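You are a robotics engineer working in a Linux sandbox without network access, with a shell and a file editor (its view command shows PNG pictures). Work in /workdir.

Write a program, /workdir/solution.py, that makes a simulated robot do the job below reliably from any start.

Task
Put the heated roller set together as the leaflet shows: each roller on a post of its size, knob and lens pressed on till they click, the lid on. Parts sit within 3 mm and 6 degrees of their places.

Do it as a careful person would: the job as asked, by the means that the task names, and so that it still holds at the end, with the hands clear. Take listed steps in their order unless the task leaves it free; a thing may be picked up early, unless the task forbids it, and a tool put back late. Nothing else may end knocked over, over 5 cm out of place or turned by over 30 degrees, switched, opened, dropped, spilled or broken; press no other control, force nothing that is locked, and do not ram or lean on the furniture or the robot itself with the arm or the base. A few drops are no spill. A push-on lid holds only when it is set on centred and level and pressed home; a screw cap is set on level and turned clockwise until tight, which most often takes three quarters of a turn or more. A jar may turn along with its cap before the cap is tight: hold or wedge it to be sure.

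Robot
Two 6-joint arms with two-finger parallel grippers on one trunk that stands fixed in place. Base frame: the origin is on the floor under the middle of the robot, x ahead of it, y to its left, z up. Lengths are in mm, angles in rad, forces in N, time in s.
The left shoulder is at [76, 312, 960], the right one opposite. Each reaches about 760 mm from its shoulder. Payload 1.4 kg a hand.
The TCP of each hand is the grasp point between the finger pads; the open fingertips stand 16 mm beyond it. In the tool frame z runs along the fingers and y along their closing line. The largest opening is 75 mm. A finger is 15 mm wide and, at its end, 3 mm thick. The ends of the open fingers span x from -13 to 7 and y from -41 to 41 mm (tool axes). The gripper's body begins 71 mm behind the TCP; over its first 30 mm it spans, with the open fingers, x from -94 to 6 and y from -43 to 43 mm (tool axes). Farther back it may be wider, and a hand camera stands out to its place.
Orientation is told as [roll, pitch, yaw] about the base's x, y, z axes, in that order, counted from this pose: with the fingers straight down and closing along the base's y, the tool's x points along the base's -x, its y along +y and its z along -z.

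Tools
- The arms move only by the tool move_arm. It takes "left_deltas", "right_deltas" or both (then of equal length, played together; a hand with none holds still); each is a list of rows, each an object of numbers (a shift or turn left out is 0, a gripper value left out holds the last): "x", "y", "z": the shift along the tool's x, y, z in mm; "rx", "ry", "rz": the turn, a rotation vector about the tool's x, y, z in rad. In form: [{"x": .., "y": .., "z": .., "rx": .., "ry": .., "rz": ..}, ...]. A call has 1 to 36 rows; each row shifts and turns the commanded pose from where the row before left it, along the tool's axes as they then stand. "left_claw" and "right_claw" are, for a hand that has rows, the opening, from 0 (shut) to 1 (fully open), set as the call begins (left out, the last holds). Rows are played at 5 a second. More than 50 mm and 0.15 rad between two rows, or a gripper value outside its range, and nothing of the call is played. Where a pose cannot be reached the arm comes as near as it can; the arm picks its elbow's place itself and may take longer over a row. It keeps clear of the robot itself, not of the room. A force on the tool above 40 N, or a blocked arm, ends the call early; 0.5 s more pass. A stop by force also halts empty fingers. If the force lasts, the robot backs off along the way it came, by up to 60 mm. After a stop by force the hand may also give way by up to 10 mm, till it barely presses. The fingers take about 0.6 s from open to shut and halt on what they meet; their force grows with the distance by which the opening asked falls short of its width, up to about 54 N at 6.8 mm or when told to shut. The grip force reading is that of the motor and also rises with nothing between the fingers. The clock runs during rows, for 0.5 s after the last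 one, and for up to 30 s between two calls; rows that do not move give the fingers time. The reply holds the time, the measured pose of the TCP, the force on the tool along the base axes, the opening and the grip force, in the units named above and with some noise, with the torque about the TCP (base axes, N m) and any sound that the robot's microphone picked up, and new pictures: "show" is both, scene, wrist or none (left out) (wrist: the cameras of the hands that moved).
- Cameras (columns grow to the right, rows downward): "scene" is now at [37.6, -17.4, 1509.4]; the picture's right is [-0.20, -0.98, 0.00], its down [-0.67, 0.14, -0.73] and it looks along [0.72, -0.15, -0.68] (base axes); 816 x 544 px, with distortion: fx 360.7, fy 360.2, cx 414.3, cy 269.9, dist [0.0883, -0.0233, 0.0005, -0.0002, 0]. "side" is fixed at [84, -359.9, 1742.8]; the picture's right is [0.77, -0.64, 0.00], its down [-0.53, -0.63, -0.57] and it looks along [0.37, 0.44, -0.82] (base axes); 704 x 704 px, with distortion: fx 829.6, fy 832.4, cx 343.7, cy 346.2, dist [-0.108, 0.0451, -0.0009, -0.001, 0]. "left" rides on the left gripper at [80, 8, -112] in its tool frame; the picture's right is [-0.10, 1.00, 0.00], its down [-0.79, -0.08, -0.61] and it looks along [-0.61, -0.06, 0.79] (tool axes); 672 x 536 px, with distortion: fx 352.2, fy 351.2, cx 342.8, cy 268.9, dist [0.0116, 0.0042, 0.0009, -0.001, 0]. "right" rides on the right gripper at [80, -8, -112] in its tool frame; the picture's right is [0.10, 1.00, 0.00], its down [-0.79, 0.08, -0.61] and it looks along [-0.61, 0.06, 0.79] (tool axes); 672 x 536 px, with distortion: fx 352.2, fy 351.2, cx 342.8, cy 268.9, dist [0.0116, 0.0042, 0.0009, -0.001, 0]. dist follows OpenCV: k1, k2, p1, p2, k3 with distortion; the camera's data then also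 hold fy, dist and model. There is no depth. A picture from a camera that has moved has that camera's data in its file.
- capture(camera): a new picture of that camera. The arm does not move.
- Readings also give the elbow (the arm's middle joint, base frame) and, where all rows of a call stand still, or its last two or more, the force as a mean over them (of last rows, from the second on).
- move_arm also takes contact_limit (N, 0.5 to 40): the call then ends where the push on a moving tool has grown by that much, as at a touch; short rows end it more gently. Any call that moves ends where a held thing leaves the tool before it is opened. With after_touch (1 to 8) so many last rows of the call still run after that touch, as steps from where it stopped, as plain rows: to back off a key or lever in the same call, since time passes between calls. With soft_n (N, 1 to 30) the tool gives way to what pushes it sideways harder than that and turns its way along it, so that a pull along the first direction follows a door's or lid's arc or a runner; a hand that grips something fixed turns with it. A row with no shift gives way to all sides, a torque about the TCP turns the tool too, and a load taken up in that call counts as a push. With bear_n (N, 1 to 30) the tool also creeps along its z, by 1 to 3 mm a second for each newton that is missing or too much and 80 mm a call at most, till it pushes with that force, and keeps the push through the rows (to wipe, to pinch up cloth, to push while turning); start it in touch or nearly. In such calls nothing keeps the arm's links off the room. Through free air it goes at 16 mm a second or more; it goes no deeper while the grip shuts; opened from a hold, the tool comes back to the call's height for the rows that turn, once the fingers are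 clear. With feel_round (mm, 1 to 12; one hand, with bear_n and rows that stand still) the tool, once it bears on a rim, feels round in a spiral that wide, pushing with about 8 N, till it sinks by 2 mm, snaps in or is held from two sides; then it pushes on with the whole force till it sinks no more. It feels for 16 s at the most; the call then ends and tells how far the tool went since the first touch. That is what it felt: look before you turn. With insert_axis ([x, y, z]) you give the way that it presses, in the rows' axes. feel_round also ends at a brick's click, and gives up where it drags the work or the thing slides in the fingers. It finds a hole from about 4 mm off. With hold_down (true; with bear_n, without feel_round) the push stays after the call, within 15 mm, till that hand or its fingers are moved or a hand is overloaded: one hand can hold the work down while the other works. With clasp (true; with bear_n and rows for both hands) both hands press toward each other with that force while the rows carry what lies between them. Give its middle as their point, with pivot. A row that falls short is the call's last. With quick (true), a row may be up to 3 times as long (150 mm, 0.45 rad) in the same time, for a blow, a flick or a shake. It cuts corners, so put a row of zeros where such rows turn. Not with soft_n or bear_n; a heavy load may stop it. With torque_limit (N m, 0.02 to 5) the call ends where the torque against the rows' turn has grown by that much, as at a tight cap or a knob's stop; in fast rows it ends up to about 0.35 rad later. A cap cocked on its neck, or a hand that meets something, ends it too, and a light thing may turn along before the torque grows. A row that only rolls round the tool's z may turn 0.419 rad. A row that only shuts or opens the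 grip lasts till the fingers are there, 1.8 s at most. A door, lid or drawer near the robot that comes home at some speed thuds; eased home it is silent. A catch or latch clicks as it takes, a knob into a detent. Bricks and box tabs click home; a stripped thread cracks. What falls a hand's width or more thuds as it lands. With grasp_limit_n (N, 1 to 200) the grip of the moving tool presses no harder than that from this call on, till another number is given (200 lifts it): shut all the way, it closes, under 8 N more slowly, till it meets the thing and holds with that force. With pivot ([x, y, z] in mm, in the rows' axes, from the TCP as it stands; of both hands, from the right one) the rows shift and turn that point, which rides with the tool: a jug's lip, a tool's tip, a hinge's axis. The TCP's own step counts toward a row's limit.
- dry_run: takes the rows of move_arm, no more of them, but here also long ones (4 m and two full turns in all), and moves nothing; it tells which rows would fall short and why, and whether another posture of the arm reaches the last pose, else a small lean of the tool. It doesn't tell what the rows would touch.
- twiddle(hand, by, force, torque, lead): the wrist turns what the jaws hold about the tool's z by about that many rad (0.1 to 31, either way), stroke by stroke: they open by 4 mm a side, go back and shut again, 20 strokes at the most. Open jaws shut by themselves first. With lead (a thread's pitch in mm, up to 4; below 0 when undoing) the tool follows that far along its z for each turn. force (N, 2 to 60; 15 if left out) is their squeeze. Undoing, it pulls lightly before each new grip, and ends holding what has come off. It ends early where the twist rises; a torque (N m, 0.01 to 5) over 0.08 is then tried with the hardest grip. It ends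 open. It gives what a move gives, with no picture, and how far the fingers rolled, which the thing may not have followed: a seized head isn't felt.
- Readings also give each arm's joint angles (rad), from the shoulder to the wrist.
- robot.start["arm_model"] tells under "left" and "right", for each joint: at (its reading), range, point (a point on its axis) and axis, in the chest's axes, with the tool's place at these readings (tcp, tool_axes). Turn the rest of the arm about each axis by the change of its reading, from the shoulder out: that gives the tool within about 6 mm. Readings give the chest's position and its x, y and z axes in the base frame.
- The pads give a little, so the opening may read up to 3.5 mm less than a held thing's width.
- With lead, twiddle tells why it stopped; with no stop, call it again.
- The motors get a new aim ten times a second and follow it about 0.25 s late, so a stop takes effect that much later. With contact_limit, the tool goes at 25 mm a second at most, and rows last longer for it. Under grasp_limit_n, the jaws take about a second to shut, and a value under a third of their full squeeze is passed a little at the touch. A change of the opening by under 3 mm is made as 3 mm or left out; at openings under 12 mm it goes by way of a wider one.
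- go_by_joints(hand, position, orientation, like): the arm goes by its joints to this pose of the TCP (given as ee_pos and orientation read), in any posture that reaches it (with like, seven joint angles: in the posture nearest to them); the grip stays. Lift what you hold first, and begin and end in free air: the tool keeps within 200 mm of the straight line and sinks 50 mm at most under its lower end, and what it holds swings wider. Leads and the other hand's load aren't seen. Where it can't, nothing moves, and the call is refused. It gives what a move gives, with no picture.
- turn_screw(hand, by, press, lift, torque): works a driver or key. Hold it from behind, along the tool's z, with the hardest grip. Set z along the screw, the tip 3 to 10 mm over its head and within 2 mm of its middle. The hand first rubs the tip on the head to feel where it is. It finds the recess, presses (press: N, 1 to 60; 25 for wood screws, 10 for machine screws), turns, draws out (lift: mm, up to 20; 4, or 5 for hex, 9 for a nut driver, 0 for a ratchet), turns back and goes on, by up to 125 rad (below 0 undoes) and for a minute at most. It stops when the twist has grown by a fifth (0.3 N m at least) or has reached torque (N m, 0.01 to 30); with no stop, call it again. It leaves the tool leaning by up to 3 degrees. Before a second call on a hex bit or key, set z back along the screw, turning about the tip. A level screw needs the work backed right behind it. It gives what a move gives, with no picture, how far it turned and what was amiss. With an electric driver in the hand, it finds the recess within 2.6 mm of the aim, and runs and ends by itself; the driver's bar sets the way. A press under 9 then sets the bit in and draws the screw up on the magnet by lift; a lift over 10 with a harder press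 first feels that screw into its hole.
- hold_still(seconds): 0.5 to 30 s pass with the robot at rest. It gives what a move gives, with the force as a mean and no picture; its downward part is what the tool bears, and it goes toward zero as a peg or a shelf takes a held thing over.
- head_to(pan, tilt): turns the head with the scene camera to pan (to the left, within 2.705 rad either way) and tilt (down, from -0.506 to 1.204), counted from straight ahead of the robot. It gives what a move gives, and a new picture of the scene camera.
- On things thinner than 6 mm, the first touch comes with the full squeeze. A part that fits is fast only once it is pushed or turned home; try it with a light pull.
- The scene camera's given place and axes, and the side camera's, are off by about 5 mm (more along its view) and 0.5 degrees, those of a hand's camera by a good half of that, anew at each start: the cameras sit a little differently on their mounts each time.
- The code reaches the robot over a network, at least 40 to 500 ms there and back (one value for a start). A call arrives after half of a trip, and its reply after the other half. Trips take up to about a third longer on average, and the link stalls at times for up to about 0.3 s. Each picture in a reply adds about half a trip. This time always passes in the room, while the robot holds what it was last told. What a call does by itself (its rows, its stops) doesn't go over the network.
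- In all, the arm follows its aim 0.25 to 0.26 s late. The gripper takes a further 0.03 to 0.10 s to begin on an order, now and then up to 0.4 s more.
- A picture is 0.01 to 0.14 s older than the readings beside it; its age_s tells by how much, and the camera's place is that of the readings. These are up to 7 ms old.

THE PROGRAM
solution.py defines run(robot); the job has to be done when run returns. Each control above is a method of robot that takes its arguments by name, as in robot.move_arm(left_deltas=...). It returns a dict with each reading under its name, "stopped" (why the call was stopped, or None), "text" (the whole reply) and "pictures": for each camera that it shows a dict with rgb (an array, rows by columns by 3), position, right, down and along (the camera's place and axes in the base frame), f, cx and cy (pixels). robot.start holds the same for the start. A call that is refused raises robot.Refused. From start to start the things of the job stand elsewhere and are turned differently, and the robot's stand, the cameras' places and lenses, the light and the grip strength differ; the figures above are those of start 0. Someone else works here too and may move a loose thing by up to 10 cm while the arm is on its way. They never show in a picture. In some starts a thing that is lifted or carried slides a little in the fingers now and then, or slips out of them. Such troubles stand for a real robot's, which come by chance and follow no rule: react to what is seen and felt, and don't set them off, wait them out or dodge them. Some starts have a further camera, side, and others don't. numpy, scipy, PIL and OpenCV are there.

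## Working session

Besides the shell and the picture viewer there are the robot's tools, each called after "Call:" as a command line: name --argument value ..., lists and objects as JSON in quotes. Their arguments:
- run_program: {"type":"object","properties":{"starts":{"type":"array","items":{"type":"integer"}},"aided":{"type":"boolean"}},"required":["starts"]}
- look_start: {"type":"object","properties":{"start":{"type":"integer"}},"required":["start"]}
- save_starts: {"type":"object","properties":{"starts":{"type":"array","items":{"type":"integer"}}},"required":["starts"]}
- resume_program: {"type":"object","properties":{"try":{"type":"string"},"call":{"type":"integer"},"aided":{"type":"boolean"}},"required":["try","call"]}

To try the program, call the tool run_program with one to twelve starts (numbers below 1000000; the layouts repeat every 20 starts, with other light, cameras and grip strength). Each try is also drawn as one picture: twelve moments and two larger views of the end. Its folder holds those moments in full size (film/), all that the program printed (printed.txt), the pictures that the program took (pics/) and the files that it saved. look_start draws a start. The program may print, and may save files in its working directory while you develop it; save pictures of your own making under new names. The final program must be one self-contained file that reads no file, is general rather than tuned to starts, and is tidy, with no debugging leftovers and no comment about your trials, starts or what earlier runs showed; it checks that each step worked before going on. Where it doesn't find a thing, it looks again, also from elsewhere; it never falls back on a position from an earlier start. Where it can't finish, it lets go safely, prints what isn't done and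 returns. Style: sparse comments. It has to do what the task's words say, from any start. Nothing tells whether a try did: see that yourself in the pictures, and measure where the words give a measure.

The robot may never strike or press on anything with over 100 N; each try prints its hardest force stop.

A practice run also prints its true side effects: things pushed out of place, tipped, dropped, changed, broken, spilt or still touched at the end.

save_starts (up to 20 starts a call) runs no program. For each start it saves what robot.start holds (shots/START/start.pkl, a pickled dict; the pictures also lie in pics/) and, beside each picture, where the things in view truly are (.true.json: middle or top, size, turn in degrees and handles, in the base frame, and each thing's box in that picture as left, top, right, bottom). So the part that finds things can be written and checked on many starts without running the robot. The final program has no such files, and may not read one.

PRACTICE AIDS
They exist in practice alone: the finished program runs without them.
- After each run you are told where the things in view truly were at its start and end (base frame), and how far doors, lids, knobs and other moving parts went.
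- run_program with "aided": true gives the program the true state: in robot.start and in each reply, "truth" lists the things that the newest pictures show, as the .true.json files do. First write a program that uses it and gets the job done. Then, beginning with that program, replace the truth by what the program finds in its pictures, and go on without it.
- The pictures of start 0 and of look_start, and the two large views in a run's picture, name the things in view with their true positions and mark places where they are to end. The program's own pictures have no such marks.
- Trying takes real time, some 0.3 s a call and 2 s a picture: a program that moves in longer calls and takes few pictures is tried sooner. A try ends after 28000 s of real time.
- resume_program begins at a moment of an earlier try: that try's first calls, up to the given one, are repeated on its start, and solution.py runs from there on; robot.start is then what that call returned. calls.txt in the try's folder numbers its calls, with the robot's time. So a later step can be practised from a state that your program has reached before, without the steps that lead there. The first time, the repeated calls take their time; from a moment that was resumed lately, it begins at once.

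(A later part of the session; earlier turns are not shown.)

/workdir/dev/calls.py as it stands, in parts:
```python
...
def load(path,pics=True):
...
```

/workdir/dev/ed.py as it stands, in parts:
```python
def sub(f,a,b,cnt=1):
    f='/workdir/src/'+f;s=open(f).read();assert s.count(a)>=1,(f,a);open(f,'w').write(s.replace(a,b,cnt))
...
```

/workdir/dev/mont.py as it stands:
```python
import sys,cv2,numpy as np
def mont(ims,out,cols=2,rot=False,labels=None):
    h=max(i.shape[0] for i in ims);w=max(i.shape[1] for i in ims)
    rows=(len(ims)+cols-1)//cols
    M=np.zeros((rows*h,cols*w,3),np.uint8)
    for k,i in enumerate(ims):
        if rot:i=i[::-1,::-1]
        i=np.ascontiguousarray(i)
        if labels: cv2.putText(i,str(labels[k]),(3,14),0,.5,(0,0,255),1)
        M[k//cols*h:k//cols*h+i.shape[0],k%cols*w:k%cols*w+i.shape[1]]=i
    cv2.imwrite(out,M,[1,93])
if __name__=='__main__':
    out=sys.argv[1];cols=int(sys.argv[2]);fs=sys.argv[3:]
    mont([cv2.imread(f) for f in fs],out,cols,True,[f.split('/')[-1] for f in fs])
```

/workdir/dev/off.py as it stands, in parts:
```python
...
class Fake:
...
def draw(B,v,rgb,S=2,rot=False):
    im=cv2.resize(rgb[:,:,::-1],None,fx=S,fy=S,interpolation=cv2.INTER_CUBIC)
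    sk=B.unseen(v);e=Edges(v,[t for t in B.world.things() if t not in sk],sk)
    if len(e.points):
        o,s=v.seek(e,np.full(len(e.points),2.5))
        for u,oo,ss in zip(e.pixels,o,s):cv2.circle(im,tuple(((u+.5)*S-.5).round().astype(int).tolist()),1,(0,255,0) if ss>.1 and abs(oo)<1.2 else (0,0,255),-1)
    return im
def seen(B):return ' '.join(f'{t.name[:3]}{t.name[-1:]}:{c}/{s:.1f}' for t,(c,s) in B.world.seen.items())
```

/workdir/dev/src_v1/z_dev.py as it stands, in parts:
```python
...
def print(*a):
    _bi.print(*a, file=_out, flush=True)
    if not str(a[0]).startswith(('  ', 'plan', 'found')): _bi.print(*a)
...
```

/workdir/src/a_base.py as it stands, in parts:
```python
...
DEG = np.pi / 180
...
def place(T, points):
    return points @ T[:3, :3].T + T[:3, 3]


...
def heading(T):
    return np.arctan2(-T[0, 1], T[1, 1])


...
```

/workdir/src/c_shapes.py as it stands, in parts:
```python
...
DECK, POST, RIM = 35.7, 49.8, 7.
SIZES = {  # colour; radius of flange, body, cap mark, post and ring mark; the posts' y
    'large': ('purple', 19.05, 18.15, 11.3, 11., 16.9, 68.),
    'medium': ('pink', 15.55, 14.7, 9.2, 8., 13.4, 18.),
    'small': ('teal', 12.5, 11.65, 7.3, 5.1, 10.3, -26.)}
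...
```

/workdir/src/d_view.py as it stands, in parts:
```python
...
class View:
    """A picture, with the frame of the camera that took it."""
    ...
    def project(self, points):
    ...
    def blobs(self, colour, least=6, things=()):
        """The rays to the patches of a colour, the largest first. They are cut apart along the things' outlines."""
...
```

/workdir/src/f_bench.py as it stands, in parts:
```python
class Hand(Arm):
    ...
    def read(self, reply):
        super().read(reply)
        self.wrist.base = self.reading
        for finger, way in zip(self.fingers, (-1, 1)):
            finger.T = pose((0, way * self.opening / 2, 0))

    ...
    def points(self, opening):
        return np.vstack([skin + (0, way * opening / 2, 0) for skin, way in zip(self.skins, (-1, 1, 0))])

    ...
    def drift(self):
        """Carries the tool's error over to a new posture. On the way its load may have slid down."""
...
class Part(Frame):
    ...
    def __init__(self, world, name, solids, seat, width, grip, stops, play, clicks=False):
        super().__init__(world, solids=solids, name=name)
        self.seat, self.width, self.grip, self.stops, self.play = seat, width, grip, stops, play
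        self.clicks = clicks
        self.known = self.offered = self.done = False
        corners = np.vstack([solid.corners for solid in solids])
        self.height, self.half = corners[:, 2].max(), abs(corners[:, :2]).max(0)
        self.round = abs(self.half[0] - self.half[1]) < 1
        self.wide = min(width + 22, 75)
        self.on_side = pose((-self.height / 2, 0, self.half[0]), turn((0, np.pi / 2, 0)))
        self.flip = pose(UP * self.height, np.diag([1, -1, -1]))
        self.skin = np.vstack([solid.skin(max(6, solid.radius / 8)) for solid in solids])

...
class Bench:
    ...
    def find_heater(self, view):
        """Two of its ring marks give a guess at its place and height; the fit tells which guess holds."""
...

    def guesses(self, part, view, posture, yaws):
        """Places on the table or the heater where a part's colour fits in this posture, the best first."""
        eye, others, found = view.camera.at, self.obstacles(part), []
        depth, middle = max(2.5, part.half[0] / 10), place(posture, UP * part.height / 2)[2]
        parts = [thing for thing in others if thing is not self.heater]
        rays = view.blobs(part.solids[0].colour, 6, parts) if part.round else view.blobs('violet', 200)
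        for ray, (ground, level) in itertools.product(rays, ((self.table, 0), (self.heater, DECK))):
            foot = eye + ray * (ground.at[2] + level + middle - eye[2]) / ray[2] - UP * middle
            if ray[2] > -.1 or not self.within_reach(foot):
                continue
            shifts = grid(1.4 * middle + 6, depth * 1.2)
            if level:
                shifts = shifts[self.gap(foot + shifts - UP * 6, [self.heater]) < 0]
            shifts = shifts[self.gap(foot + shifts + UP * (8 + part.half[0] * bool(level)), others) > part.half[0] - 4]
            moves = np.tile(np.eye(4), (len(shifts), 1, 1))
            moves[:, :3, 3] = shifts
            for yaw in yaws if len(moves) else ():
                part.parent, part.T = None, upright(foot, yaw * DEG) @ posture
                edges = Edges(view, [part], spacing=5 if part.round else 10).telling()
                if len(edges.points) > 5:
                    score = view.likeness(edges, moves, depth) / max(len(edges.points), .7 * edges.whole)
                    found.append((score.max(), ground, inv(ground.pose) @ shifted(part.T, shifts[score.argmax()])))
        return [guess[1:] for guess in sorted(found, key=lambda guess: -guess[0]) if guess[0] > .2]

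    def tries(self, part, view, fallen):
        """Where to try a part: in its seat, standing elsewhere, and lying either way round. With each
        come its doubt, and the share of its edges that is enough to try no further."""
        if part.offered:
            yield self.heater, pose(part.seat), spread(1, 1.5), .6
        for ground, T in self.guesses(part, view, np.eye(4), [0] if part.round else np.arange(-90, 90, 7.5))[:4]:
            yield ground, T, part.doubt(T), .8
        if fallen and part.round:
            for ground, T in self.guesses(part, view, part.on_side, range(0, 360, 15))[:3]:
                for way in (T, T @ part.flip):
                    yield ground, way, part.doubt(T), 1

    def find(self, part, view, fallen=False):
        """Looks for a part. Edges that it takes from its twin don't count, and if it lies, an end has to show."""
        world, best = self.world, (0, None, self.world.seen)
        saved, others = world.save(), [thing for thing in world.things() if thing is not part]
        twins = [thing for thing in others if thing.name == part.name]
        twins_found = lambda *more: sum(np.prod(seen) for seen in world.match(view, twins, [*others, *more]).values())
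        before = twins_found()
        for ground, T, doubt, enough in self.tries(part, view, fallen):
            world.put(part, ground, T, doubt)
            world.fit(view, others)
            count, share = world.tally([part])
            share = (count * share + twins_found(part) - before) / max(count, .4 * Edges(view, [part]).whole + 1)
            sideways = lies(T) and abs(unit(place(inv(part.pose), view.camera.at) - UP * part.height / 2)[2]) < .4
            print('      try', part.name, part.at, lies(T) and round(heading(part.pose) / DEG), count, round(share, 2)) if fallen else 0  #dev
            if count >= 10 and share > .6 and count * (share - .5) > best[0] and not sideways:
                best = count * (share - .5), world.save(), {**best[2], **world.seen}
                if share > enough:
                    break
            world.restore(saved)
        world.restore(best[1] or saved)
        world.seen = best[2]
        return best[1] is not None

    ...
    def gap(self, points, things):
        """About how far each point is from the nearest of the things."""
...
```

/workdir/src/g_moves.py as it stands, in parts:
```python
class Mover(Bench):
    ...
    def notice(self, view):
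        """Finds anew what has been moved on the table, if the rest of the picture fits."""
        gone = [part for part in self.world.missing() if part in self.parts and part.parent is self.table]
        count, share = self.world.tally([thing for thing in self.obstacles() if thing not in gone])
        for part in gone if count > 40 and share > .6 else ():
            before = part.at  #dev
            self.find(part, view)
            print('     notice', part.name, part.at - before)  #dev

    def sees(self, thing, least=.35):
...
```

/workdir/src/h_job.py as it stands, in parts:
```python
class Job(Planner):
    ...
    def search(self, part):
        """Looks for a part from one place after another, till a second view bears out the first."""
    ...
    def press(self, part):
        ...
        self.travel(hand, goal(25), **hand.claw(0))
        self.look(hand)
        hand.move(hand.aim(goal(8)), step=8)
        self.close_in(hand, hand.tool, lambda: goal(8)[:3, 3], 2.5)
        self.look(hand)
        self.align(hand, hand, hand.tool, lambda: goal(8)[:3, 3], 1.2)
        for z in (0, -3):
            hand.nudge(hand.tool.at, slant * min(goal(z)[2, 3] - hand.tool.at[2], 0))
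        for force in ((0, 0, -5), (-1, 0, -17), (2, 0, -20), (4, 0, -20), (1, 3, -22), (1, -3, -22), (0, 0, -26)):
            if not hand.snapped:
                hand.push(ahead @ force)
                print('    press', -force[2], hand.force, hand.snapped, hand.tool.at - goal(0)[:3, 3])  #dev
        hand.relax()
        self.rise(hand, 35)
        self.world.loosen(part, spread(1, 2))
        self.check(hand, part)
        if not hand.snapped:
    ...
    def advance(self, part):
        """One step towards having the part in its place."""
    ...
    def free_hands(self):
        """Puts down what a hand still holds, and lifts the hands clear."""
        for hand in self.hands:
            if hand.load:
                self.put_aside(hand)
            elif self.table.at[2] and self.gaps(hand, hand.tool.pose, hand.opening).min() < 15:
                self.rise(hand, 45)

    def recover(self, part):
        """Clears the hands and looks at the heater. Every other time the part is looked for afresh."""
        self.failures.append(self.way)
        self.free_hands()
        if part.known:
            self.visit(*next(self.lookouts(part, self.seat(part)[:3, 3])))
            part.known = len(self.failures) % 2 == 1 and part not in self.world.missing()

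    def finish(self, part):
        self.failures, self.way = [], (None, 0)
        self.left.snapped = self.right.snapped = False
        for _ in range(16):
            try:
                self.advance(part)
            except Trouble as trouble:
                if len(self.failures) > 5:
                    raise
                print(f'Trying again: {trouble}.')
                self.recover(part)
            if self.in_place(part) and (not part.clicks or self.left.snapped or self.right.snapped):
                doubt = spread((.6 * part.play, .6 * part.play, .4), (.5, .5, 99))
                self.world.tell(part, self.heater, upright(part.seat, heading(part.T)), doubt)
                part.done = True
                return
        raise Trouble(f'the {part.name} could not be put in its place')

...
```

```bash
cd /workdir; cp -r src dev/src_before_v3; cat > /tmp/e1.py <<'EOF'
exec(open('dev/ed.py').read())
sub('f_bench.py','self.known = self.offered = self.done = False','self.known = self.missed = self.offered = self.done = False')
sub('f_bench.py','''    def guesses(self, part, view, posture, yaws):
        """Places on the table or the heater where a part's colour fits in this posture, the best first."""
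''','''    def guesses(self, part, view, posture, yaws, fallen):
        """Places where a part's colour fits in this posture, the best first; on the heater only if it may be there."""
        grounds = [(self.table, 0)] + [(self.heater, DECK)] * (part.offered or fallen and part.round)
''')
sub('f_bench.py','itertools.product(rays, ((self.table, 0), (self.heater, DECK))):','itertools.product(rays, grounds):')
sub('f_bench.py','''        for ground, T in self.guesses(part, view, np.eye(4), [0] if part.round else np.arange(-90, 90, 7.5))[:4]:
''','''        yaws = [0] if part.round else np.arange(-90, 90, 7.5)
        for ground, T in self.guesses(part, view, np.eye(4), yaws, fallen)[:4]:
''')
sub('f_bench.py','part.on_side, range(0, 360, 15))[:3]','part.on_side, range(0, 360, 15), fallen)[:3]')
sub('f_bench.py','''            if count >= 10 and share > .6 and count * (share - .5) > best[0] and not sideways:
''','''            possible = not sideways and self.gap(hands, [part]).min() > -6
            if count >= 10 and share > .6 and count * (share - .5) > best[0] and possible:
''')
sub('f_bench.py','''        before = twins_found()
''','''        before = twins_found()
        hands = np.vstack([place(hand.tool.pose, hand.points(hand.opening)) for hand in self.hands])
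''')
sub('g_moves.py','''        for part in gone if count > 40 and share > .6 else ():
            before = part.at  #dev
            self.find(part, view)
            print('     notice', part.name, part.at - before)  #dev
''','''        for part in gone:
            before = part.at  #dev
            part.missed = not (count > 40 and share > .6 and self.find(part, view))
            print('     notice', part.name, part.at - before, part.missed)  #dev
''')
sub('h_job.py','''(1, 3, -22), (1, -3, -22), (0, 0, -26)):''','''(1, 3, -22), (1, -3, -22)):''')
sub('h_job.py','''        """Clears the hands and looks at the heater. Every other time the part is looked for afresh."""
        self.failures.append(self.way)
        self.free_hands()
''','''        """Clears the hands and looks at the heater, and for other parts that were missed in a picture.
        Every other time the part itself is looked for afresh."""
        self.free_hands()
        for other in self.parts:
            if other.missed and other is not part and not other.done:
                other.missed = False
                self.search(other)
''')
sub('h_job.py','''        for _ in range(16):
            try:
                self.advance(part)
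            except Trouble as trouble:
                if len(self.failures) > 5:
                    raise
                print(f'Trying again: {trouble}.')
                self.recover(part)
            if self.in_place''','''        step = self.advance
        for _ in range(26):
            try:
                step(part)
                step = self.advance
            except Trouble as trouble:
                if len(self.failures) > 6:
                    raise
                print(f'Trying again: {trouble}.')
                self.failures.append(self.way)
                step = self.recover
                continue
            if self.in_place''')
EOF
python3 /tmp/e1.py; cat dev/off.py; cat dev/mk.sh dev/final.sh; cat src/z_dev.py
```

```text
import sys,os,pickle,glob,time
sys.path.insert(0,'/workdir/dev')
from mont import mont
from calls import load
for f in sorted(glob.glob('/workdir/src/[a-y]_*.py')):exec(compile(open(f).read(),f,'exec'))
np.set_printoptions(precision=1,suppress=True,linewidth=200)
class Fake:
    def __init__(s,start):s.start=start
def draw(B,v,rgb,S=2,rot=False):
    im=cv2.resize(rgb[:,:,::-1],None,fx=S,fy=S,interpolation=cv2.INTER_CUBIC)
    sk=B.unseen(v);e=Edges(v,[t for t in B.world.things() if t not in sk],sk)
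    if len(e.points):
        o,s=v.seek(e,np.full(len(e.points),2.5))
        for u,oo,ss in zip(e.pixels,o,s):cv2.circle(im,tuple(((u+.5)*S-.5).round().astype(int).tolist()),1,(0,255,0) if ss>.1 and abs(oo)<1.2 else (0,0,255),-1)
    return im
def seen(B):return ' '.join(f'{t.name[:3]}{t.name[-1:]}:{c}/{s:.1f}' for t,(c,s) in B.world.seen.items())
#!/bin/sh
cd /workdir; cat src/[a-y]_*.py $1 src/z_dev.py > solution.py; python3 -m py_compile solution.py
#!/bin/sh
cd /workdir
python3 - <<'P'
import glob,re
t='\n\n\n'.join(''.join(l for l in open(f) if not l.rstrip().endswith('#dev')).strip('\n') for f in sorted(glob.glob('src/[a-y]_*.py')))+'\n'
assert '\n\n\n\n' not in t
open('solution.py','w').write(t)
for i,l in enumerate(t.split('\n'),1):
    if len(l)>120 or l!=l.rstrip(): print(i,len(l),l)
P
python3 -m py_compile solution.py; wc solution.py; md5sum solution.py




import pickle as _pk, time as _tm, traceback as _tb, builtins as _bi
_out = open('log.txt', 'w')
def print(*a):
    _bi.print(*a, file=_out, flush=True)
    if not str(a[0]).startswith(('  ', 'plan', 'found')): _bi.print(*a)
class _Log:
    def __init__(s, robot):
        s._r = robot; s.start = robot.start; s.Refused = robot.Refused; s.calls = []; s.truth = {}
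        s._f = open('calls.pkl', 'wb'); s._put(('start', {}, robot.start))
    def _put(s, x):
        r = dict(x[2]); pics = {}
        for k, p in r.get('pictures', {}).items():
            pics[k] = dict(p, rgb=cv2.imencode('.png', p['rgb'])[1])
        r['pictures'] = pics; _pk.dump((x[0], x[1], r), s._f); s._f.flush()
    def __getattr__(s, n):
        def f(**k):
            r = getattr(s._r, n)(**k); s.calls.append(n); s._put((n, k, r)); s.last = r
            if r.get('stopped'): print('   #%d STOPPED' % len(s.calls), r['stopped'][:150])
            if r.get('heard'): print('   #%d heard' % len(s.calls), r['heard'])
            return r
        return f
_run = run
def run(robot):
    np.set_printoptions(precision=1, suppress=True, linewidth=200)
    t = _tm.time(); r = _Log(robot)
    try: _run(r)
    except Exception: print(_tb.format_exc())
    print('calls', len(r.calls), 'clock', r.last['clock'], 'real', round(_tm.time() - t), 'cpu', round(_tm.process_time()))


def dev_look(B,H,v,reply):
    n=len(B.robot.calls);rgb=reply['pictures'][H.side if H else 'scene']['rgb']
    im=np.ascontiguousarray(rgb[:,:,::-1]);im=cv2.resize(im,None,fx=1.5,fy=1.5,interpolation=cv2.INTER_CUBIC)
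    sk=B.unseen(v);e=Edges(v,[t for t in B.world.things() if t not in sk],sk)
    if len(e.points):
        o,s=v.seek(e,np.full(len(e.points),2.5))
        for u,oo,ss in zip(e.pixels,o,s):cv2.circle(im,tuple(((u+.5)*1.5-.5).round().astype(int).tolist()),1,(0,255,0) if ss>.1 and abs(oo)<1.2 else (0,0,255),-1)
    cv2.imwrite('o%03d.jpg'%n,im)
    F=B.world.frames
    with open('states.pkl','ab') as f:_pk.dump((n,H.side if H else 'scene',[(fr.name,fr.known,fr.pose,F.index(fr.parent) if fr.parent else -1,fr.T,fr.base) for fr in F],B.world.cov.astype('f4'),[h.load and F.index(h.load) for h in B.hands]),f)
    tr='';T=reply.get('truth') or []
    he=[t for t in T if 'heater' in t['name']]
    if he:B.robot.truth['h']=he[0]
    he=B.robot.truth.get('h')
    for h in B.hands:
        c=[t for t in T if h.load and h.load.name.split()[-1]==t['name'].split()[-1]]
        if c and he:
            p=place(inv(B.heater.pose)@h.load.pose,UP*h.load.height/2);p=place(upright(vec(*he['centre'][:2],748),half_turn((he['yaw']+90)*DEG)),p)
            t=min(c,key=lambda t:norm(p-t['centre']));tr=f" | err {p-t['centre']} tilt {t['tilt']}/{np.arccos(min(1,h.load.pose[2,2]))/DEG:.1f}"
    print('    look #%d'%n,H.side[0] if H else 's',numbers(inv(H.reading)@H.tool.pose)*np.r_[1,1,1,57,57,57],H.tool.T[:3,3],' '.join(f'{t.name[:3]}:{c}/{s:.1f}' for t,(c,s) in B.world.seen.items() if t.name)+tr)
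```

```bash
cd /workdir; grep -l "notice small roller" runs/03[234]_start*/log.txt; f=$(grep -l "notice small roller" runs/03[234]_start*/log.txt | head -1); grep -n -B14 -A14 "notice small roller" $f | cut -c1-200 | head -60
```

```text
runs/034_start72/log.txt
31-    align [-0.3 -0.3  0.4] None
32-    grasp miss [ 0.2 -0.2 -0.1]
33-    opening 35.6
34-    look #49 l [ 6.2 19.1  3.6 -0.6  3.3 -0.4] [-2.2  8.7  0.3] hea:33/1.0 lar:8/1.0 lar:121/1.0 med:57/0.9 med:72/0.9 lid:73/0.9
35-    look #51 l [ 6.8 18.7  4.7 -0.5  3.3 -0.4] [-1.9  5.9  0.2] hea:101/1.0 lar:27/0.9 lar:121/0.9 lid:50/0.8
36-    look #54 l [ 8.4 18.   6.1 -0.4  3.4 -0.4] [-0.6  5.2  1.7] hea:110/0.9 lar:17/0.9 lar:121/0.8 lid:47/0.8
37-    align [-1.2  1.2 -2.7] None
38-    dipped [-0.2  0.5 -7.1]
39-    threaded [-1.2 -0.4 33.2]
40-    down [-1.7 -1.7 -2.8] [ 0.6 -0. ] [-0.6  0.4  6.1]
41-    look #62 l [ 8.4 19.7  6.2 -0.6  3.5 -0.6] [-0.8  6.8  2.1] hea:72/0.9 lar:61/1.0 lar:120/0.9 lid:46/0.8
42-    seated? [-0.1  0.2  0.3] [-0.   0.1] 5.8 (np.int64(120), np.float64(0.9166666666666666))
43-    seated? [-0.1  0.2  0.3] [-0.   0.1] 5.8 (np.int64(120), np.float64(0.9166666666666666))
44-plan medium roller left 3.5 [ 48.  -22.6  -0.8] False
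45:     notice small roller [11.9 19.6 -0.1]
46-    look #64 l [12.6 20.6  2.7 -0.9  3.2 -0.1] [1.5 8.2 2. ] hea:68/0.9 lar:18/0.9 lar:56/0.7 med:64/0.9 med:109/0.9 sma:45/1.0 sma:9/0.0 lid:130/0.9
47:     notice small roller [13.4 20.5 -0.1]
48-     notice knob [0. 0. 0.]
49-    look #66 l [11.7 20.7  2.4 -1.   3.3  0.1] [0.7 8.  1.8] hea:21/0.9 lar:19/0.9 lar:52/0.7 med:69/0.9 med:82/0.9 sma:46/1.0 sma:39/0.9 len:8/0.0 kno:15/0.0 lid:98/1.0
50-    align [-1.6  0.1 -1.2] None
51-    grasp miss [ 0.7 -0.5  1.5]
52-    opening 29.0
53-    look #70 l [11.1 20.1  2.4 -0.9  3.2  0.1] [-0.   7.4  2. ] hea:18/0.8 lar:23/0.9 lar:42/0.6 med:75/1.0 med:79/0.9 sma:49/0.9 sma:41/1.0 lid:104/0.8
54-    look #72 l [10.4 22.2  6.4 -1.1  3.2  0.6] [-0.3  4.1  2.2] lar:63/0.9 med:79/0.9
55-    look #75 l [10.  25.4  6.4 -1.5  3.1  0.6] [-0.6  7.   2.5] hea:24/0.9 lar:75/0.9 lar:36/1.0 med:79/1.0
56-    align [-0.3  3.6 -3.5] None
57-    look #77 l [12.3 26.3  6.9 -1.7  3.3  0.5] [1.6 7.7 3.6] hea:23/0.9 lar:74/0.9 lar:36/1.0 med:79/1.0
58-    align [-0.8  0.3 -3.5] None
59-    dipped [-1.6  0.2 -6.8]
60-    threaded [-1.4  0.2 34.7]
61-    down [-1.6  0.8 -3.8] [ 0.6 -0.3] [ 0.8 -0.   3.6]
```

```bash
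cd /workdir; f=runs/034_start72/log.txt; head -31 $f | cut -c1-330; sed -n 62,110p $f | grep "look\|notice\|took\|Try" | cut -c1-180; tail -12 $f | cut -c1-180
```

```text
    look #18 r [0. 0. 0. 0. 0. 0.] [0. 0. 0.] 
     took move_heater 284 347
     notice medium roller [ -8.5 -82.6  -0.1]
    look #21 l [10.5  2.9  5.   0.1  3.5  0.3] [ 0.5 -0.4  0.9] hea:81/0.8 med:50/0.9 pin:30/0.9 len:19/0.8 kno:22/0.9 lid:147/0.9
found [('lar', [504.0, 274.0, 747.0]), ('lar', [506.0, 203.0, 747.0]), ('med', [500.0, 52.0, 747.0]), ('med', [500.0, 116.0, 747.0]), ('sma', [501.0, -48.0, 747.0]), ('sma', [502.0, -107.0, 747.0]), ('pin', [503.0, -201.0, 747.0]), ('len', [563.0, -203.0, 747.0]), ('kno', [552.0, -143.0, 747.0]), ('lid', [660.0, -112.0, 747.0])]
plan large roller left 3.0 [44.  -5.1 -8. ] False
     took turn_camera 217 284
     took move_heater 284 334
     notice medium roller [ 8.4 19.9  0.1]
     notice lid [0. 0. 0.]
    look #23 l [ 5.9 14.5  7.1 -1.1  3.4 -0.5] [-1.3  7.8  3.4] hea:69/0.7 lar:102/0.9 lar:104/1.0 med:41/1.0 lid:29/0.0
    look #25 l [ 6.1 17.3  6.4 -1.   3.5 -0.4] [-1.7 10.2  3.3] lar:129/0.9 lar:74/1.0 med:54/1.0 lid:36/0.4
    align [1.2 2.6 1.4] None
    grasp miss [-0.1  0.8  0.1]
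    opening 35.8
    look #28 l [ 6.  17.7  6.1 -1.   3.3 -0.5] [-2.  10.5  3.3] lar:81/1.0 lar:80/1.0 med:57/1.0 lid:34/0.4
    look #30 l [ 8.  21.6  7.9 -0.6  3.4 -0.1] [-1.2  9.2  2.8] hea:49/0.9 lar:82/0.9
    look #33 l [ 9.9 19.6  8.8 -0.4  3.6  0.1] [0.4 7.3 3.5] hea:58/0.9 lar:81/1.0
    align [-1.8 -0.4 -4.6] None
    dipped [ -2.6   0.5 -12. ]
    threaded [-1.7  0.2 32.8]
    down [-2.3 -0.1 -3.2] [ 0.4 -0.1] [ 1.3 -0.2  6.3]
    look #42 l [10.1 20.1  9.6 -0.4  3.6  0.1] [0.6 7.8 4.4] hea:49/1.0 lar:105/1.0
    seated? [-0.9 -0.1  0.5] [-0. -0.] -2.3 (np.int64(105), np.float64(0.9809523809523809))
    seated? [-0.9 -0.1  0.5] [-0. -0.] -2.3 (np.int64(105), np.float64(0.9809523809523809))
plan large roller left 2.6 [ 32.  -14.5  -7.1] False
     notice medium roller [ 8.7 19.7 -0. ]
     notice lid [14.9 22.4 -0.2]
    look #44 l [ 6.5 19.9  4.4 -0.5  3.2 -0.4] [-1.4  9.4  0.7] hea:115/0.9 lar:14/0.9 lar:109/0.9 med:73/1.0 med:87/1.0 lid:133/0.9 sma:1/0.0
    look #46 l [ 6.2 19.1  4.  -0.6  3.2 -0.4] [-1.8  8.7  0.5] hea:105/0.8 lar:6/0.8 lar:122/1.0 med:78/1.0 med:94/1.0 lid:86/0.8
    align [-0.3 -0.3  0.4] None
    look #85 l [12.3 25.8  7.7 -1.6  3.4  0.4] [1.5 7.  4.6] hea:25/1.0 lar:80/0.8 lar:71/0.9 med:96/1.0
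     notice pin cup [17.6 17.  -0.2]
    look #87 l [13.9 23.9 -0.5 -1.2  3.2 -0.6] [1.1 8.  0.2] hea:44/0.8 med:102/1.0 med:21/1.0 sma:69/1.0 sma:62/0.9 pin:43/1.0 len:6/0.0 kno:7/0.0 lid:142/0.9
    look #89 l [13.7 22.  -0.3 -0.8  3.2 -0.5] [0.5 6.1 0.5] hea:40/0.8 med:113/1.0 med:22/1.0 sma:74/1.0 sma:45/1.0 pin:43/0.9 kno:1/0.0 lid:111/1.0
    look #92 l [13.3 21.6 -0.2 -0.7  3.3 -0.4] [0.  5.7 0.7] med:76/1.0 med:12/1.0 sma:58/1.0 sma:46/1.0 pin:43/0.7 kno:3/0.3 lid:51/1.0
    look #94 l [ 9.4 22.6  2.4 -1.3  3.1 -0.3] [-1.1  2.9  0.6] hea:54/0.9 lar:62/0.6 lar:74/0.9 med:76/0.9 med:10/1.0 lid:56/0.9
    look #97 l [11.1 25.2  3.4 -1.7  3.3 -0.5] [0.3 5.2 2.2] hea:71/0.9 lar:61/0.6 lar:99/0.9 med:76/0.9 lid:57/0.8
    look #105 l [11.  24.6  3.5 -1.6  3.4 -0.6] [0.2 4.5 2.5] hea:44/0.9 lar:63/0.6 lar:117/0.9 med:108/1.0 med:42/0.9 lid:59/0.8
     notice lens [0. 0. 0.]
    look #107 l [17.8 25.  -2.3 -1.2  3.4 -0.2] [2.4 6.  0.9] sma:97/1.0 sma:59/1.0 pin:54/0.8 len:20/0.0 lid:196/0.9
     notice lens [0. 0. 0.]
    look #109 l [17.8 25.  -2.1 -1.   3.4 -0.1] [2.3 5.6 1.1] sma:79/0.9 sma:64/1.0 pin:55/0.9 len:20/0.0 lid:182/0.9
     notice lens [0. 0. 0.]
    look #112 l [17.1 26.  -2.2 -1.2  3.4 -0.1] [1.7 6.5 1.4] sma:73/1.0 sma:65/1.0 pin:59/0.9 len:20/0.0 lid:166/0.8
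    look #114 l [14.  25.8  1.2 -1.6  2.8  0.4] [0.6 1.9 0.8] lar:46/0.8 med:54/0.9 sma:73/0.9 lid:33/0.8
    look #117 l [12.7 28.9  0.8 -2.   3.1  0.2] [-0.5  4.8  0.7] hea:2/0.0 lar:62/0.7 med:11/1.0 med:67/1.0 sma:73/0.9 lid:39/0.7
    look #120 l [15.3 29.4  2.4 -2.1  3.2  0.1] [1.9 5.  2.7] hea:9/0.8 lar:61/0.7 med:25/1.0 med:72/1.0 sma:73/1.0 lid:42/0.9
    look #128 l [15.2 28.8  3.3 -2.   3.2  0.1] [1.5 4.3 3.5] lar:13/0.0 lar:1/0.0 med:61/0.9 med:75/1.0 sma:99/0.9 lid:46/0.9
     notice lens [17.8 19.3 -0.3]
     notice knob [15.2 20.1  0.1]
    look #130 l [18.7 26.3 -2.4 -1.1  3.3 -0.4] [2.5 4.4 0.9] sma:90/1.0 pin:61/1.0 len:22/1.0 kno:16/1.0 lid:195/0.9
    look #132 l [18.8 26.2 -1.8 -0.8  3.3 -0.3] [2.2 4.2 1.3] sma:101/1.0 pin:60/0.9 len:15/0.9 kno:16/0.9 lid:179/0.9
    look #305 r [-1.4  8.6 -0.4 -1.8  0.1 -0.1] [-1.5  1.2  1.6] hea:18/0.7 len:10/0.9 kno:20/0.9 lid:160/0.8
    align [-1.   0.1 -2.9] 0.0
    dipped [ 0.3  0.2 -6.1]
    down [-1.  -2.4 -3.3] [-0.   0.1] [ 2.3 -0.2  3.5]
    look #309 r [-1.5  8.7 -0.5 -1.8  0.1 -0.1] [-1.5  1.3  1.6] hea:18/0.7 len:10/1.0 kno:20/1.0 lid:88/0.9
    corners 0.39942950620288775
    seated? [ 0.3 -0.   0.3] [-0.1  0.1] -0.1 (np.int64(88), np.float64(0.9318181818181818))
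    look #313 r [-1.7  8.8 -0.6 -1.8  0.  -0.1] [-1.7  1.3  1.4] hea:18/0.7 len:10/0.9 kno:20/0.9 lid:142/1.0
    seated? [ 1.6  1.3 -0.5] [-0.1 -0.1] 0.1 (np.int64(142), np.float64(0.9788732394366197))
    seated? [ 1.6  1.3 -0.5] [-0.1 -0.1] 0.1 (np.int64(142), np.float64(0.9788732394366197))
The roller set is put together.
calls 315 clock 694.8 real 995 cpu 106
```

```bash
cd /workdir; ls runs/034_start72/pics | head -10; cd runs/034_start72/pics; python3 /workdir/dev/mont.py /workdir/v/a.jpg 4 $(ls *.png | head -8); for f in /workdir/runs/03[234]_start*/log.txt; do grep -m1 -B1 "^found" $f | head -1 | awk '{printf "%s ", $2}'; done
```

```text
000_left.json
000_left.png
000_right.json
000_right.png
000_scene.json
000_scene.png
000_side.json
000_side.png
004_left.json
004_left.png
#6 #6 #6 #6 #6 #6 #6 #6 #6 #6 #6 #6 #6 #6 #6 #6 #6 #6 #6 #6 #6 #6 #6 #6 #6 #6 #6 #6 #6 #6 #21 #6 #6 #6 #6 #6 
```

```bash
cd /workdir; ls runs/034_start72/pics/*.png | head -14; cd runs/034_start72/pics; python3 /workdir/dev/mont.py /workdir/v/a.jpg 3 $(ls *.png | grep -v "^000" | head -6); head -24 ../calls.txt | cut -c1-120
```

```text
runs/034_start72/pics/000_left.png
runs/034_start72/pics/000_right.png
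runs/034_start72/pics/000_scene.png
runs/034_start72/pics/000_side.png
runs/034_start72/pics/004_left.png
runs/034_start72/pics/008_right.png
runs/034_start72/pics/012_left.png
runs/034_start72/pics/016_right.png
runs/034_start72/pics/020_left.png
runs/034_start72/pics/024_right.png
runs/034_start72/pics/028_left.png
runs/034_start72/pics/031_left.png
runs/034_start72/pics/034_left.png
runs/034_start72/pics/038_left.png
1 2.5 s move_arm
2 7.1 s move_arm
3 8.0 s move_arm
4 12.8 s move_arm
5 16.3 s move_arm
6 17.2 s move_arm
7 22.0 s move_arm
8 25.4 s move_arm
9 26.3 s move_arm
10 30.7 s move_arm
11 34.1 s move_arm
12 35.0 s move_arm
13 39.4 s move_arm
14 41.7 s move_arm
15 42.6 s move_arm
16 47.1 s move_arm
17 49.4 s move_arm
18 50.3 s move_arm
19 53.7 s move_arm
20 57.5 s move_arm
21 58.4 s move_arm
22 66.5 s move_arm
23 67.4 s move_arm
24 72.6 s move_arm
```

View /workdir/v/a.jpg

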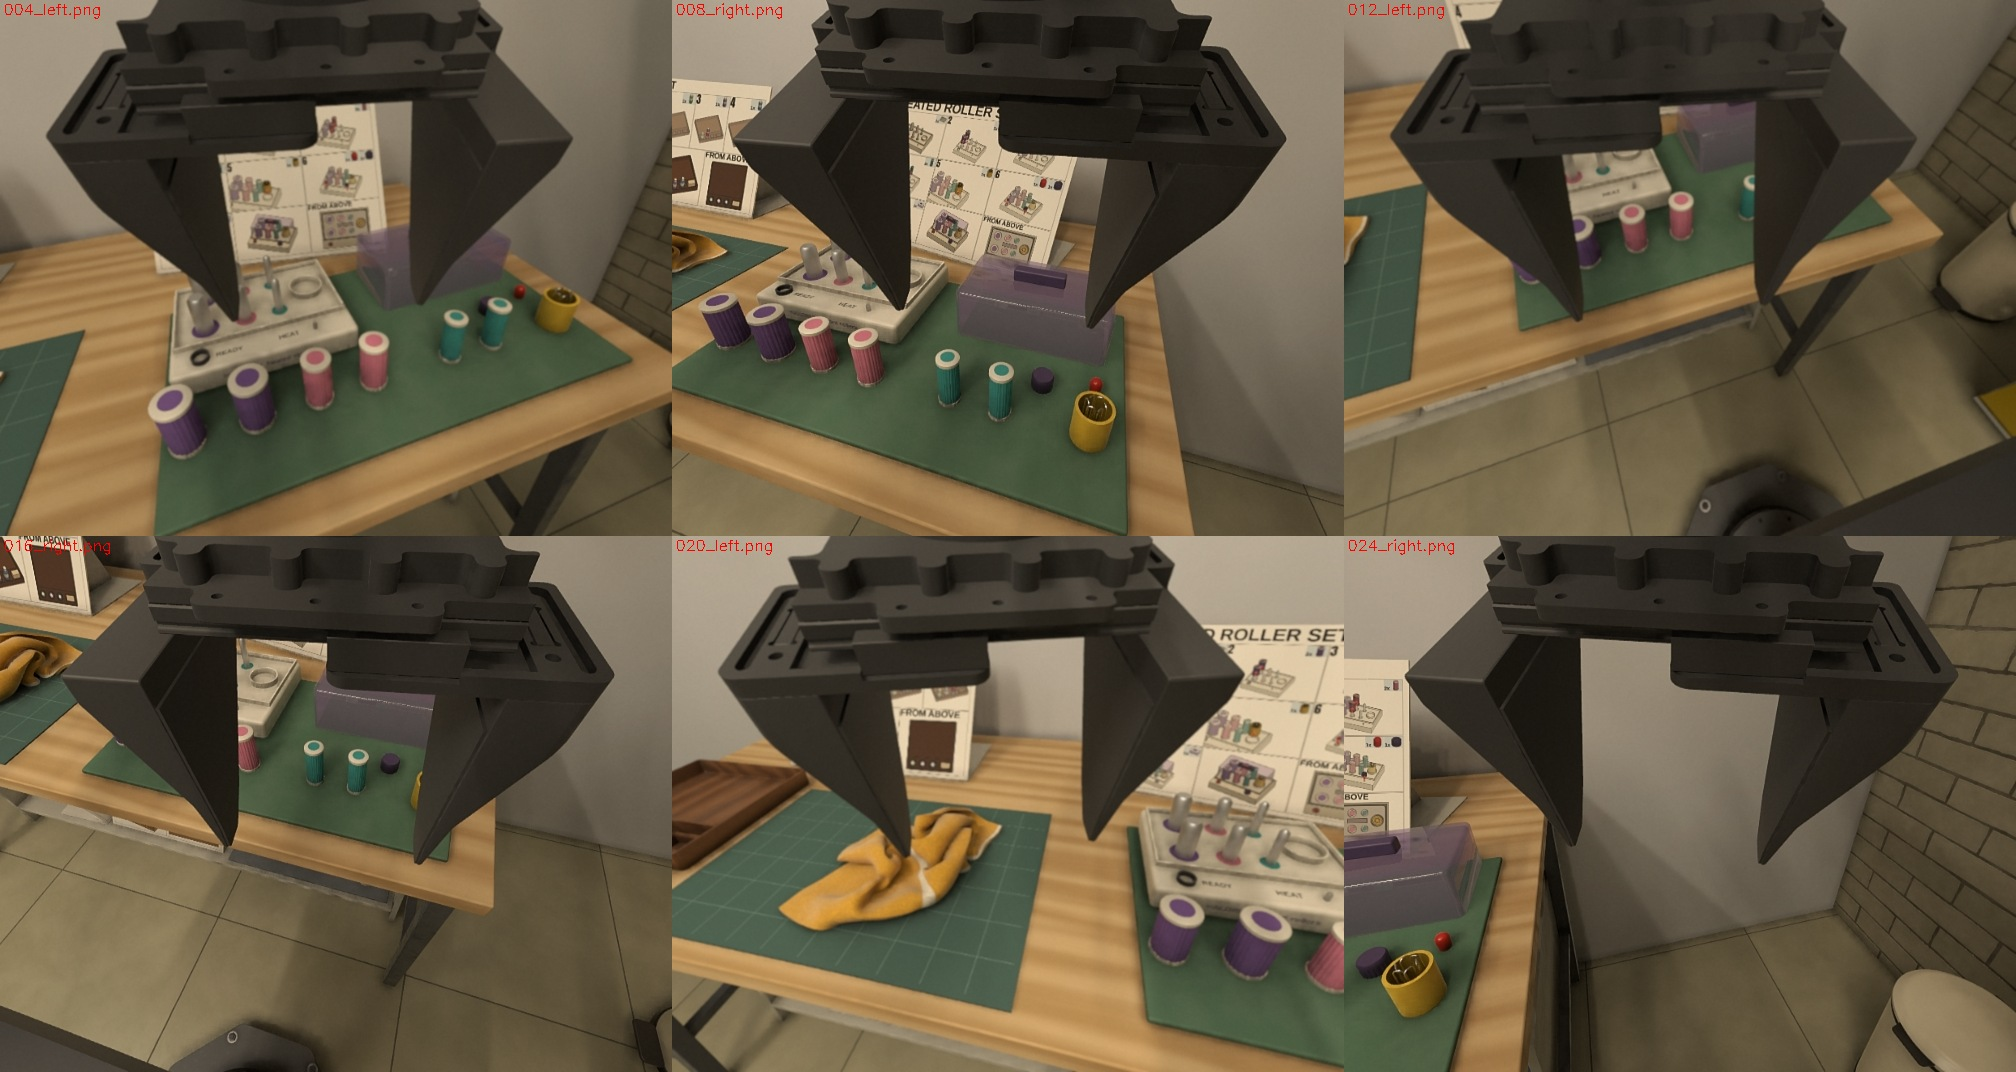

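```bash
cd /workdir; cat > dev/fh.py <<'EOF'
"""find_heater at the first looks: fh.py RUN n..."""
exec(open('/workdir/dev/off.py').read())
name=sys.argv[1];L=load(f'/workdir/runs/{name}/calls.pkl',False);ims=[]
for n in map(int,sys.argv[2:]):
    B=Job(Fake(L[0][2]));side=list(L[n][2]['pictures'])[0];H=getattr(B,side)
    for h in B.hands:h.read(L[n][2]);h.drift()
    p=dict(L[n][2]['pictures'][side]);rgb=p['rgb']=cv2.imdecode(p['rgb'],1);v=View(p,H.camera)
    for c in [s[0] for s in SIZES.values()]:print(c,[tuple(v.project(H.camera.at+r*100).round().astype(int).ravel().tolist()) for r in v.blobs(c)])
    fit=B.world.fit
    def f(*a):
        b=B.heater.at;fit(*a);print('  fit',b,B.heater.at,round(heading(B.heater.pose)/DEG),B.world.seen.get(B.heater))
    B.world.fit=f
    print(n,side,B.find_heater(v),B.heater.at)
    ims.append(draw(B,v,rgb,2))
mont(ims,'/workdir/v/a.jpg',2,True,sys.argv[2:])
EOF
python3 dev/fh.py 034_start72 3 6 15; sed -n 1,90p src/d_view.py
```

```text
purple [(487, 103), (416, 126), (502, 135), (425, 158), (459, 206), (475, 202), (188, 234)]
pink [(354, 148), (299, 166), (357, 178), (298, 196), (425, 215), (401, 313), (424, 246), (404, 303)]
teal [(178, 208), (220, 194), (215, 220), (171, 233)]
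  fit [466.7 101.1 789.1] [474.4  90.9 787.4] -13 (np.int64(115), np.float64(0.11304347826086956))
  fit [525.4  95.4 757. ] [531.3  86.9 777.3] 13 (np.int64(108), np.float64(0.05555555555555555))
  fit [465.7 103.  820.6] [454.5 101.5 836.3] 4 (np.int64(132), np.float64(0.12878787878787878))
  fit [581.5  97.5 697.2] [566.6  97.7 686.1] 54 (np.int64(114), np.float64(0.18421052631578946))
  fit [378.2  97.8 927.1] [391.6  90.7 908.6] -4 (np.int64(176), np.float64(0.07386363636363637))
  fit [513.2 115.2 697.2] [524.9 120.7 702.1] -47 (np.int64(106), np.float64(0.16037735849056603))
3 left False [0. 0. 0.]
purple [(593, 203), (304, 258), (302, 157), (579, 224), (626, 235), (537, 258), (519, 262)]
pink [(523, 185), (476, 172), (481, 200), (530, 212), (501, 254), (380, 395)]
teal [(344, 137), (395, 151), (342, 166), (397, 179), (470, 251)]
  fit [593.1 221.4 699.2] [577.6 207.9 725. ] 78 (np.int64(92), np.float64(0.11956521739130435))
  fit [563.2 169.3 735.3] [567.3 166.1 738.1] 57 (np.int64(96), np.float64(0.13541666666666666))
  fit [469.4  60.4 804. ] [478.7  68.6 780.8] 44 (np.int64(94), np.float64(0.09574468085106383))
  fit [357.8 -91.8 931.8] [366.2 -86.3 921.5] 4 (np.int64(150), np.float64(0.12666666666666668))
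  fit [354.1 -97.3 940.4] [359.1 -92.9 931.7] -5 (np.int64(141), np.float64(0.1276595744680851))
  fit [467.1  48.5 834.8] [470.7  59.4 843.3] 30 (np.int64(100), np.float64(0.06))
6 right False [0. 0. 0.]
purple [(94, 119), (172, 132), (77, 151), (162, 164), (151, 214), (170, 220), (178, 248), (118, 297)]
pink [(14, 108), (116, 212), (129, 241), (107, 294), (88, 399), (82, 405), (99, 304)]
teal [(81, 210), (68, 206)]
  fit [676.6 176.8 751.4] [638.9 172.6 743.8] 2 (np.int64(96), np.float64(0.8854166666666666))
15 left True [638.9 172.6 743.8]
HUES = {  # hue, half its width, and the saturations between which it comes to count
    'purple': (260, 28, .2, .3), 'pink': (338, 17, .2, .3), 'teal': (177, 16, .3, .42), 'yellow': (43, 9, .47, .6),
    'red': (2, 16, .55, .7), 'violet': (262, 55, .07, .13)}
LIGHTER = {'dark': -1, 'hollow': -1, 'bright': 1}
TELLING, FAINT = [*HUES, 'tint', 'dark', 'black'], ['any', 'bright', 'hollow']


def member(rgb, colour):
    """How much each white-balanced pixel is of this colour, from 0 to 1."""
    hsv = cv2.cvtColor(np.ascontiguousarray(rgb, np.float32).reshape(1, -1, 3), cv2.COLOR_RGB2HSV)
    hue, sat, value = hsv[0].T.reshape(3, *rgb.shape[:-1])
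    if colour == 'tint':
        return ramp(rgb @ np.float32([.35, -1, .65]) / (rgb.mean(-1) + .03), -.2, .2)
    if colour == 'dark':
        return ramp(np.log(value + .02), -.4, -1.5)
    if colour == 'white':
        return ramp(sat, .27, .15) * ramp(value, .3, .45)
    if colour == 'black':
        return ramp(value, .42, .3) * ramp(sat, .3, .2)
    middle, width, pale, full = HUES[colour]
    off = abs((hue - middle + 180) % 360 - 180)
    return ramp(off, width * 1.25, width * .75) * ramp(sat, pale, full) * ramp(value, .06, .12)


def camera_pose(picture):
    U, _, V = np.linalg.svd(np.array([picture['right'], picture['down'], picture['along']], float).T)
    return pose(picture['position'], U @ V)


class View:
    """A picture, with the frame of the camera that took it."""

    def __init__(self, picture, camera):
        self.camera = camera
        self.focal = vec(picture['f'], picture.get('fy', picture['f']))
        self.centre = vec(picture['cx'], picture['cy'])
        self.dist = vec(*picture.get('dist', [0] * 5))
        rgb = picture['rgb']
        self.size = vec(*rgb.shape[1::-1])
        small = cv2.resize(rgb, None, fx=.25, fy=.25, interpolation=cv2.INTER_AREA).reshape(-1, 3) + np.float32(1)
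        low, high = small.min(1), small.max(1)
        grey = (low > .62 * high) & (high < 250)
        white = np.median(small[grey & (low >= np.percentile(low[grey], 88))], 0)
        camera.casts.append(white / white[1])
        white = np.median(camera.casts, 0) * max(white[1], 150)
        self.image = cv2.GaussianBlur((rgb / white).astype(np.float32), (0, 0), .7)
        self.maps = {}

    def project(self, points):
        local = place(inv(self.camera.pose), points)
        x, y = np.moveaxis(local[..., :2] / np.maximum(local[..., 2:], 1), -1, 0)
        r = np.minimum(x * x + y * y, 2)
        k1, k2, p1, p2, k3 = self.dist
        gain = 1 + r * (k1 + r * (k2 + r * k3))
        bent = [x * gain + 2 * p1 * x * y + p2 * (r + 2 * x * x), y * gain + 2 * p2 * x * y + p1 * (r + 2 * y * y)]
        return np.stack(bent, -1) * self.focal + self.centre

    def rays(self, pixels):
        flat = ((pixels - self.centre) / self.focal).reshape(-1, 1, 2)
        flat = cv2.undistortPoints(flat, np.eye(3), self.dist)[:, 0]
        return np.c_[flat, np.ones(len(flat))] @ self.camera.pose[:3, :3].T

    def shows(self, pixels, border=5):
        return ((pixels > border) & (pixels < self.size - border - 1)).all(-1)

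    def share(self, colour):
        if colour not in self.maps:
            self.maps[colour] = member(self.image, colour).astype(np.float32)
        return self.maps[colour]

    def blobs(self, colour, least=6, things=()):
        """The rays to the patches of a colour, the largest first. They are cut apart along the things' outlines."""
        mask = np.uint8(self.share(colour) > .5)
        for thing in things:
            corners = self.project(place(thing.pose, thing.solids[0].corners))
            if self.shows(corners).any():
                cv2.polylines(mask, [cv2.convexHull(np.int32(corners))], True, 0, 2)
        _, _, stats, middles = cv2.connectedComponentsWithStats(cv2.morphologyEx(mask, cv2.MORPH_OPEN, np.ones((2, 2))))
        order = [k for k in 1 + np.argsort(-stats[1:, 4]) if stats[k, 4] >= least][:12]
        return self.rays(middles[order] - .5) if order else np.zeros((0, 3))

    def sample(self, image, pixels):
        return cv2.remap(image, pixels.astype(np.float32), None, cv2.INTER_LINEAR)

    def likeness(self, edges, moves, depth):
        """For each move of the edges: how far their colours then lie inside them and not outside."""
        points = np.einsum('mij,nj->mni', moves[:, :3, :3], edges.points) + moves[:, None, :3, 3]
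        pixels = self.project(points)
        across = edges.normals * np.maximum(depth * edges.scale, 1.3)[:, None]
        total = np.zeros(len(moves))
```

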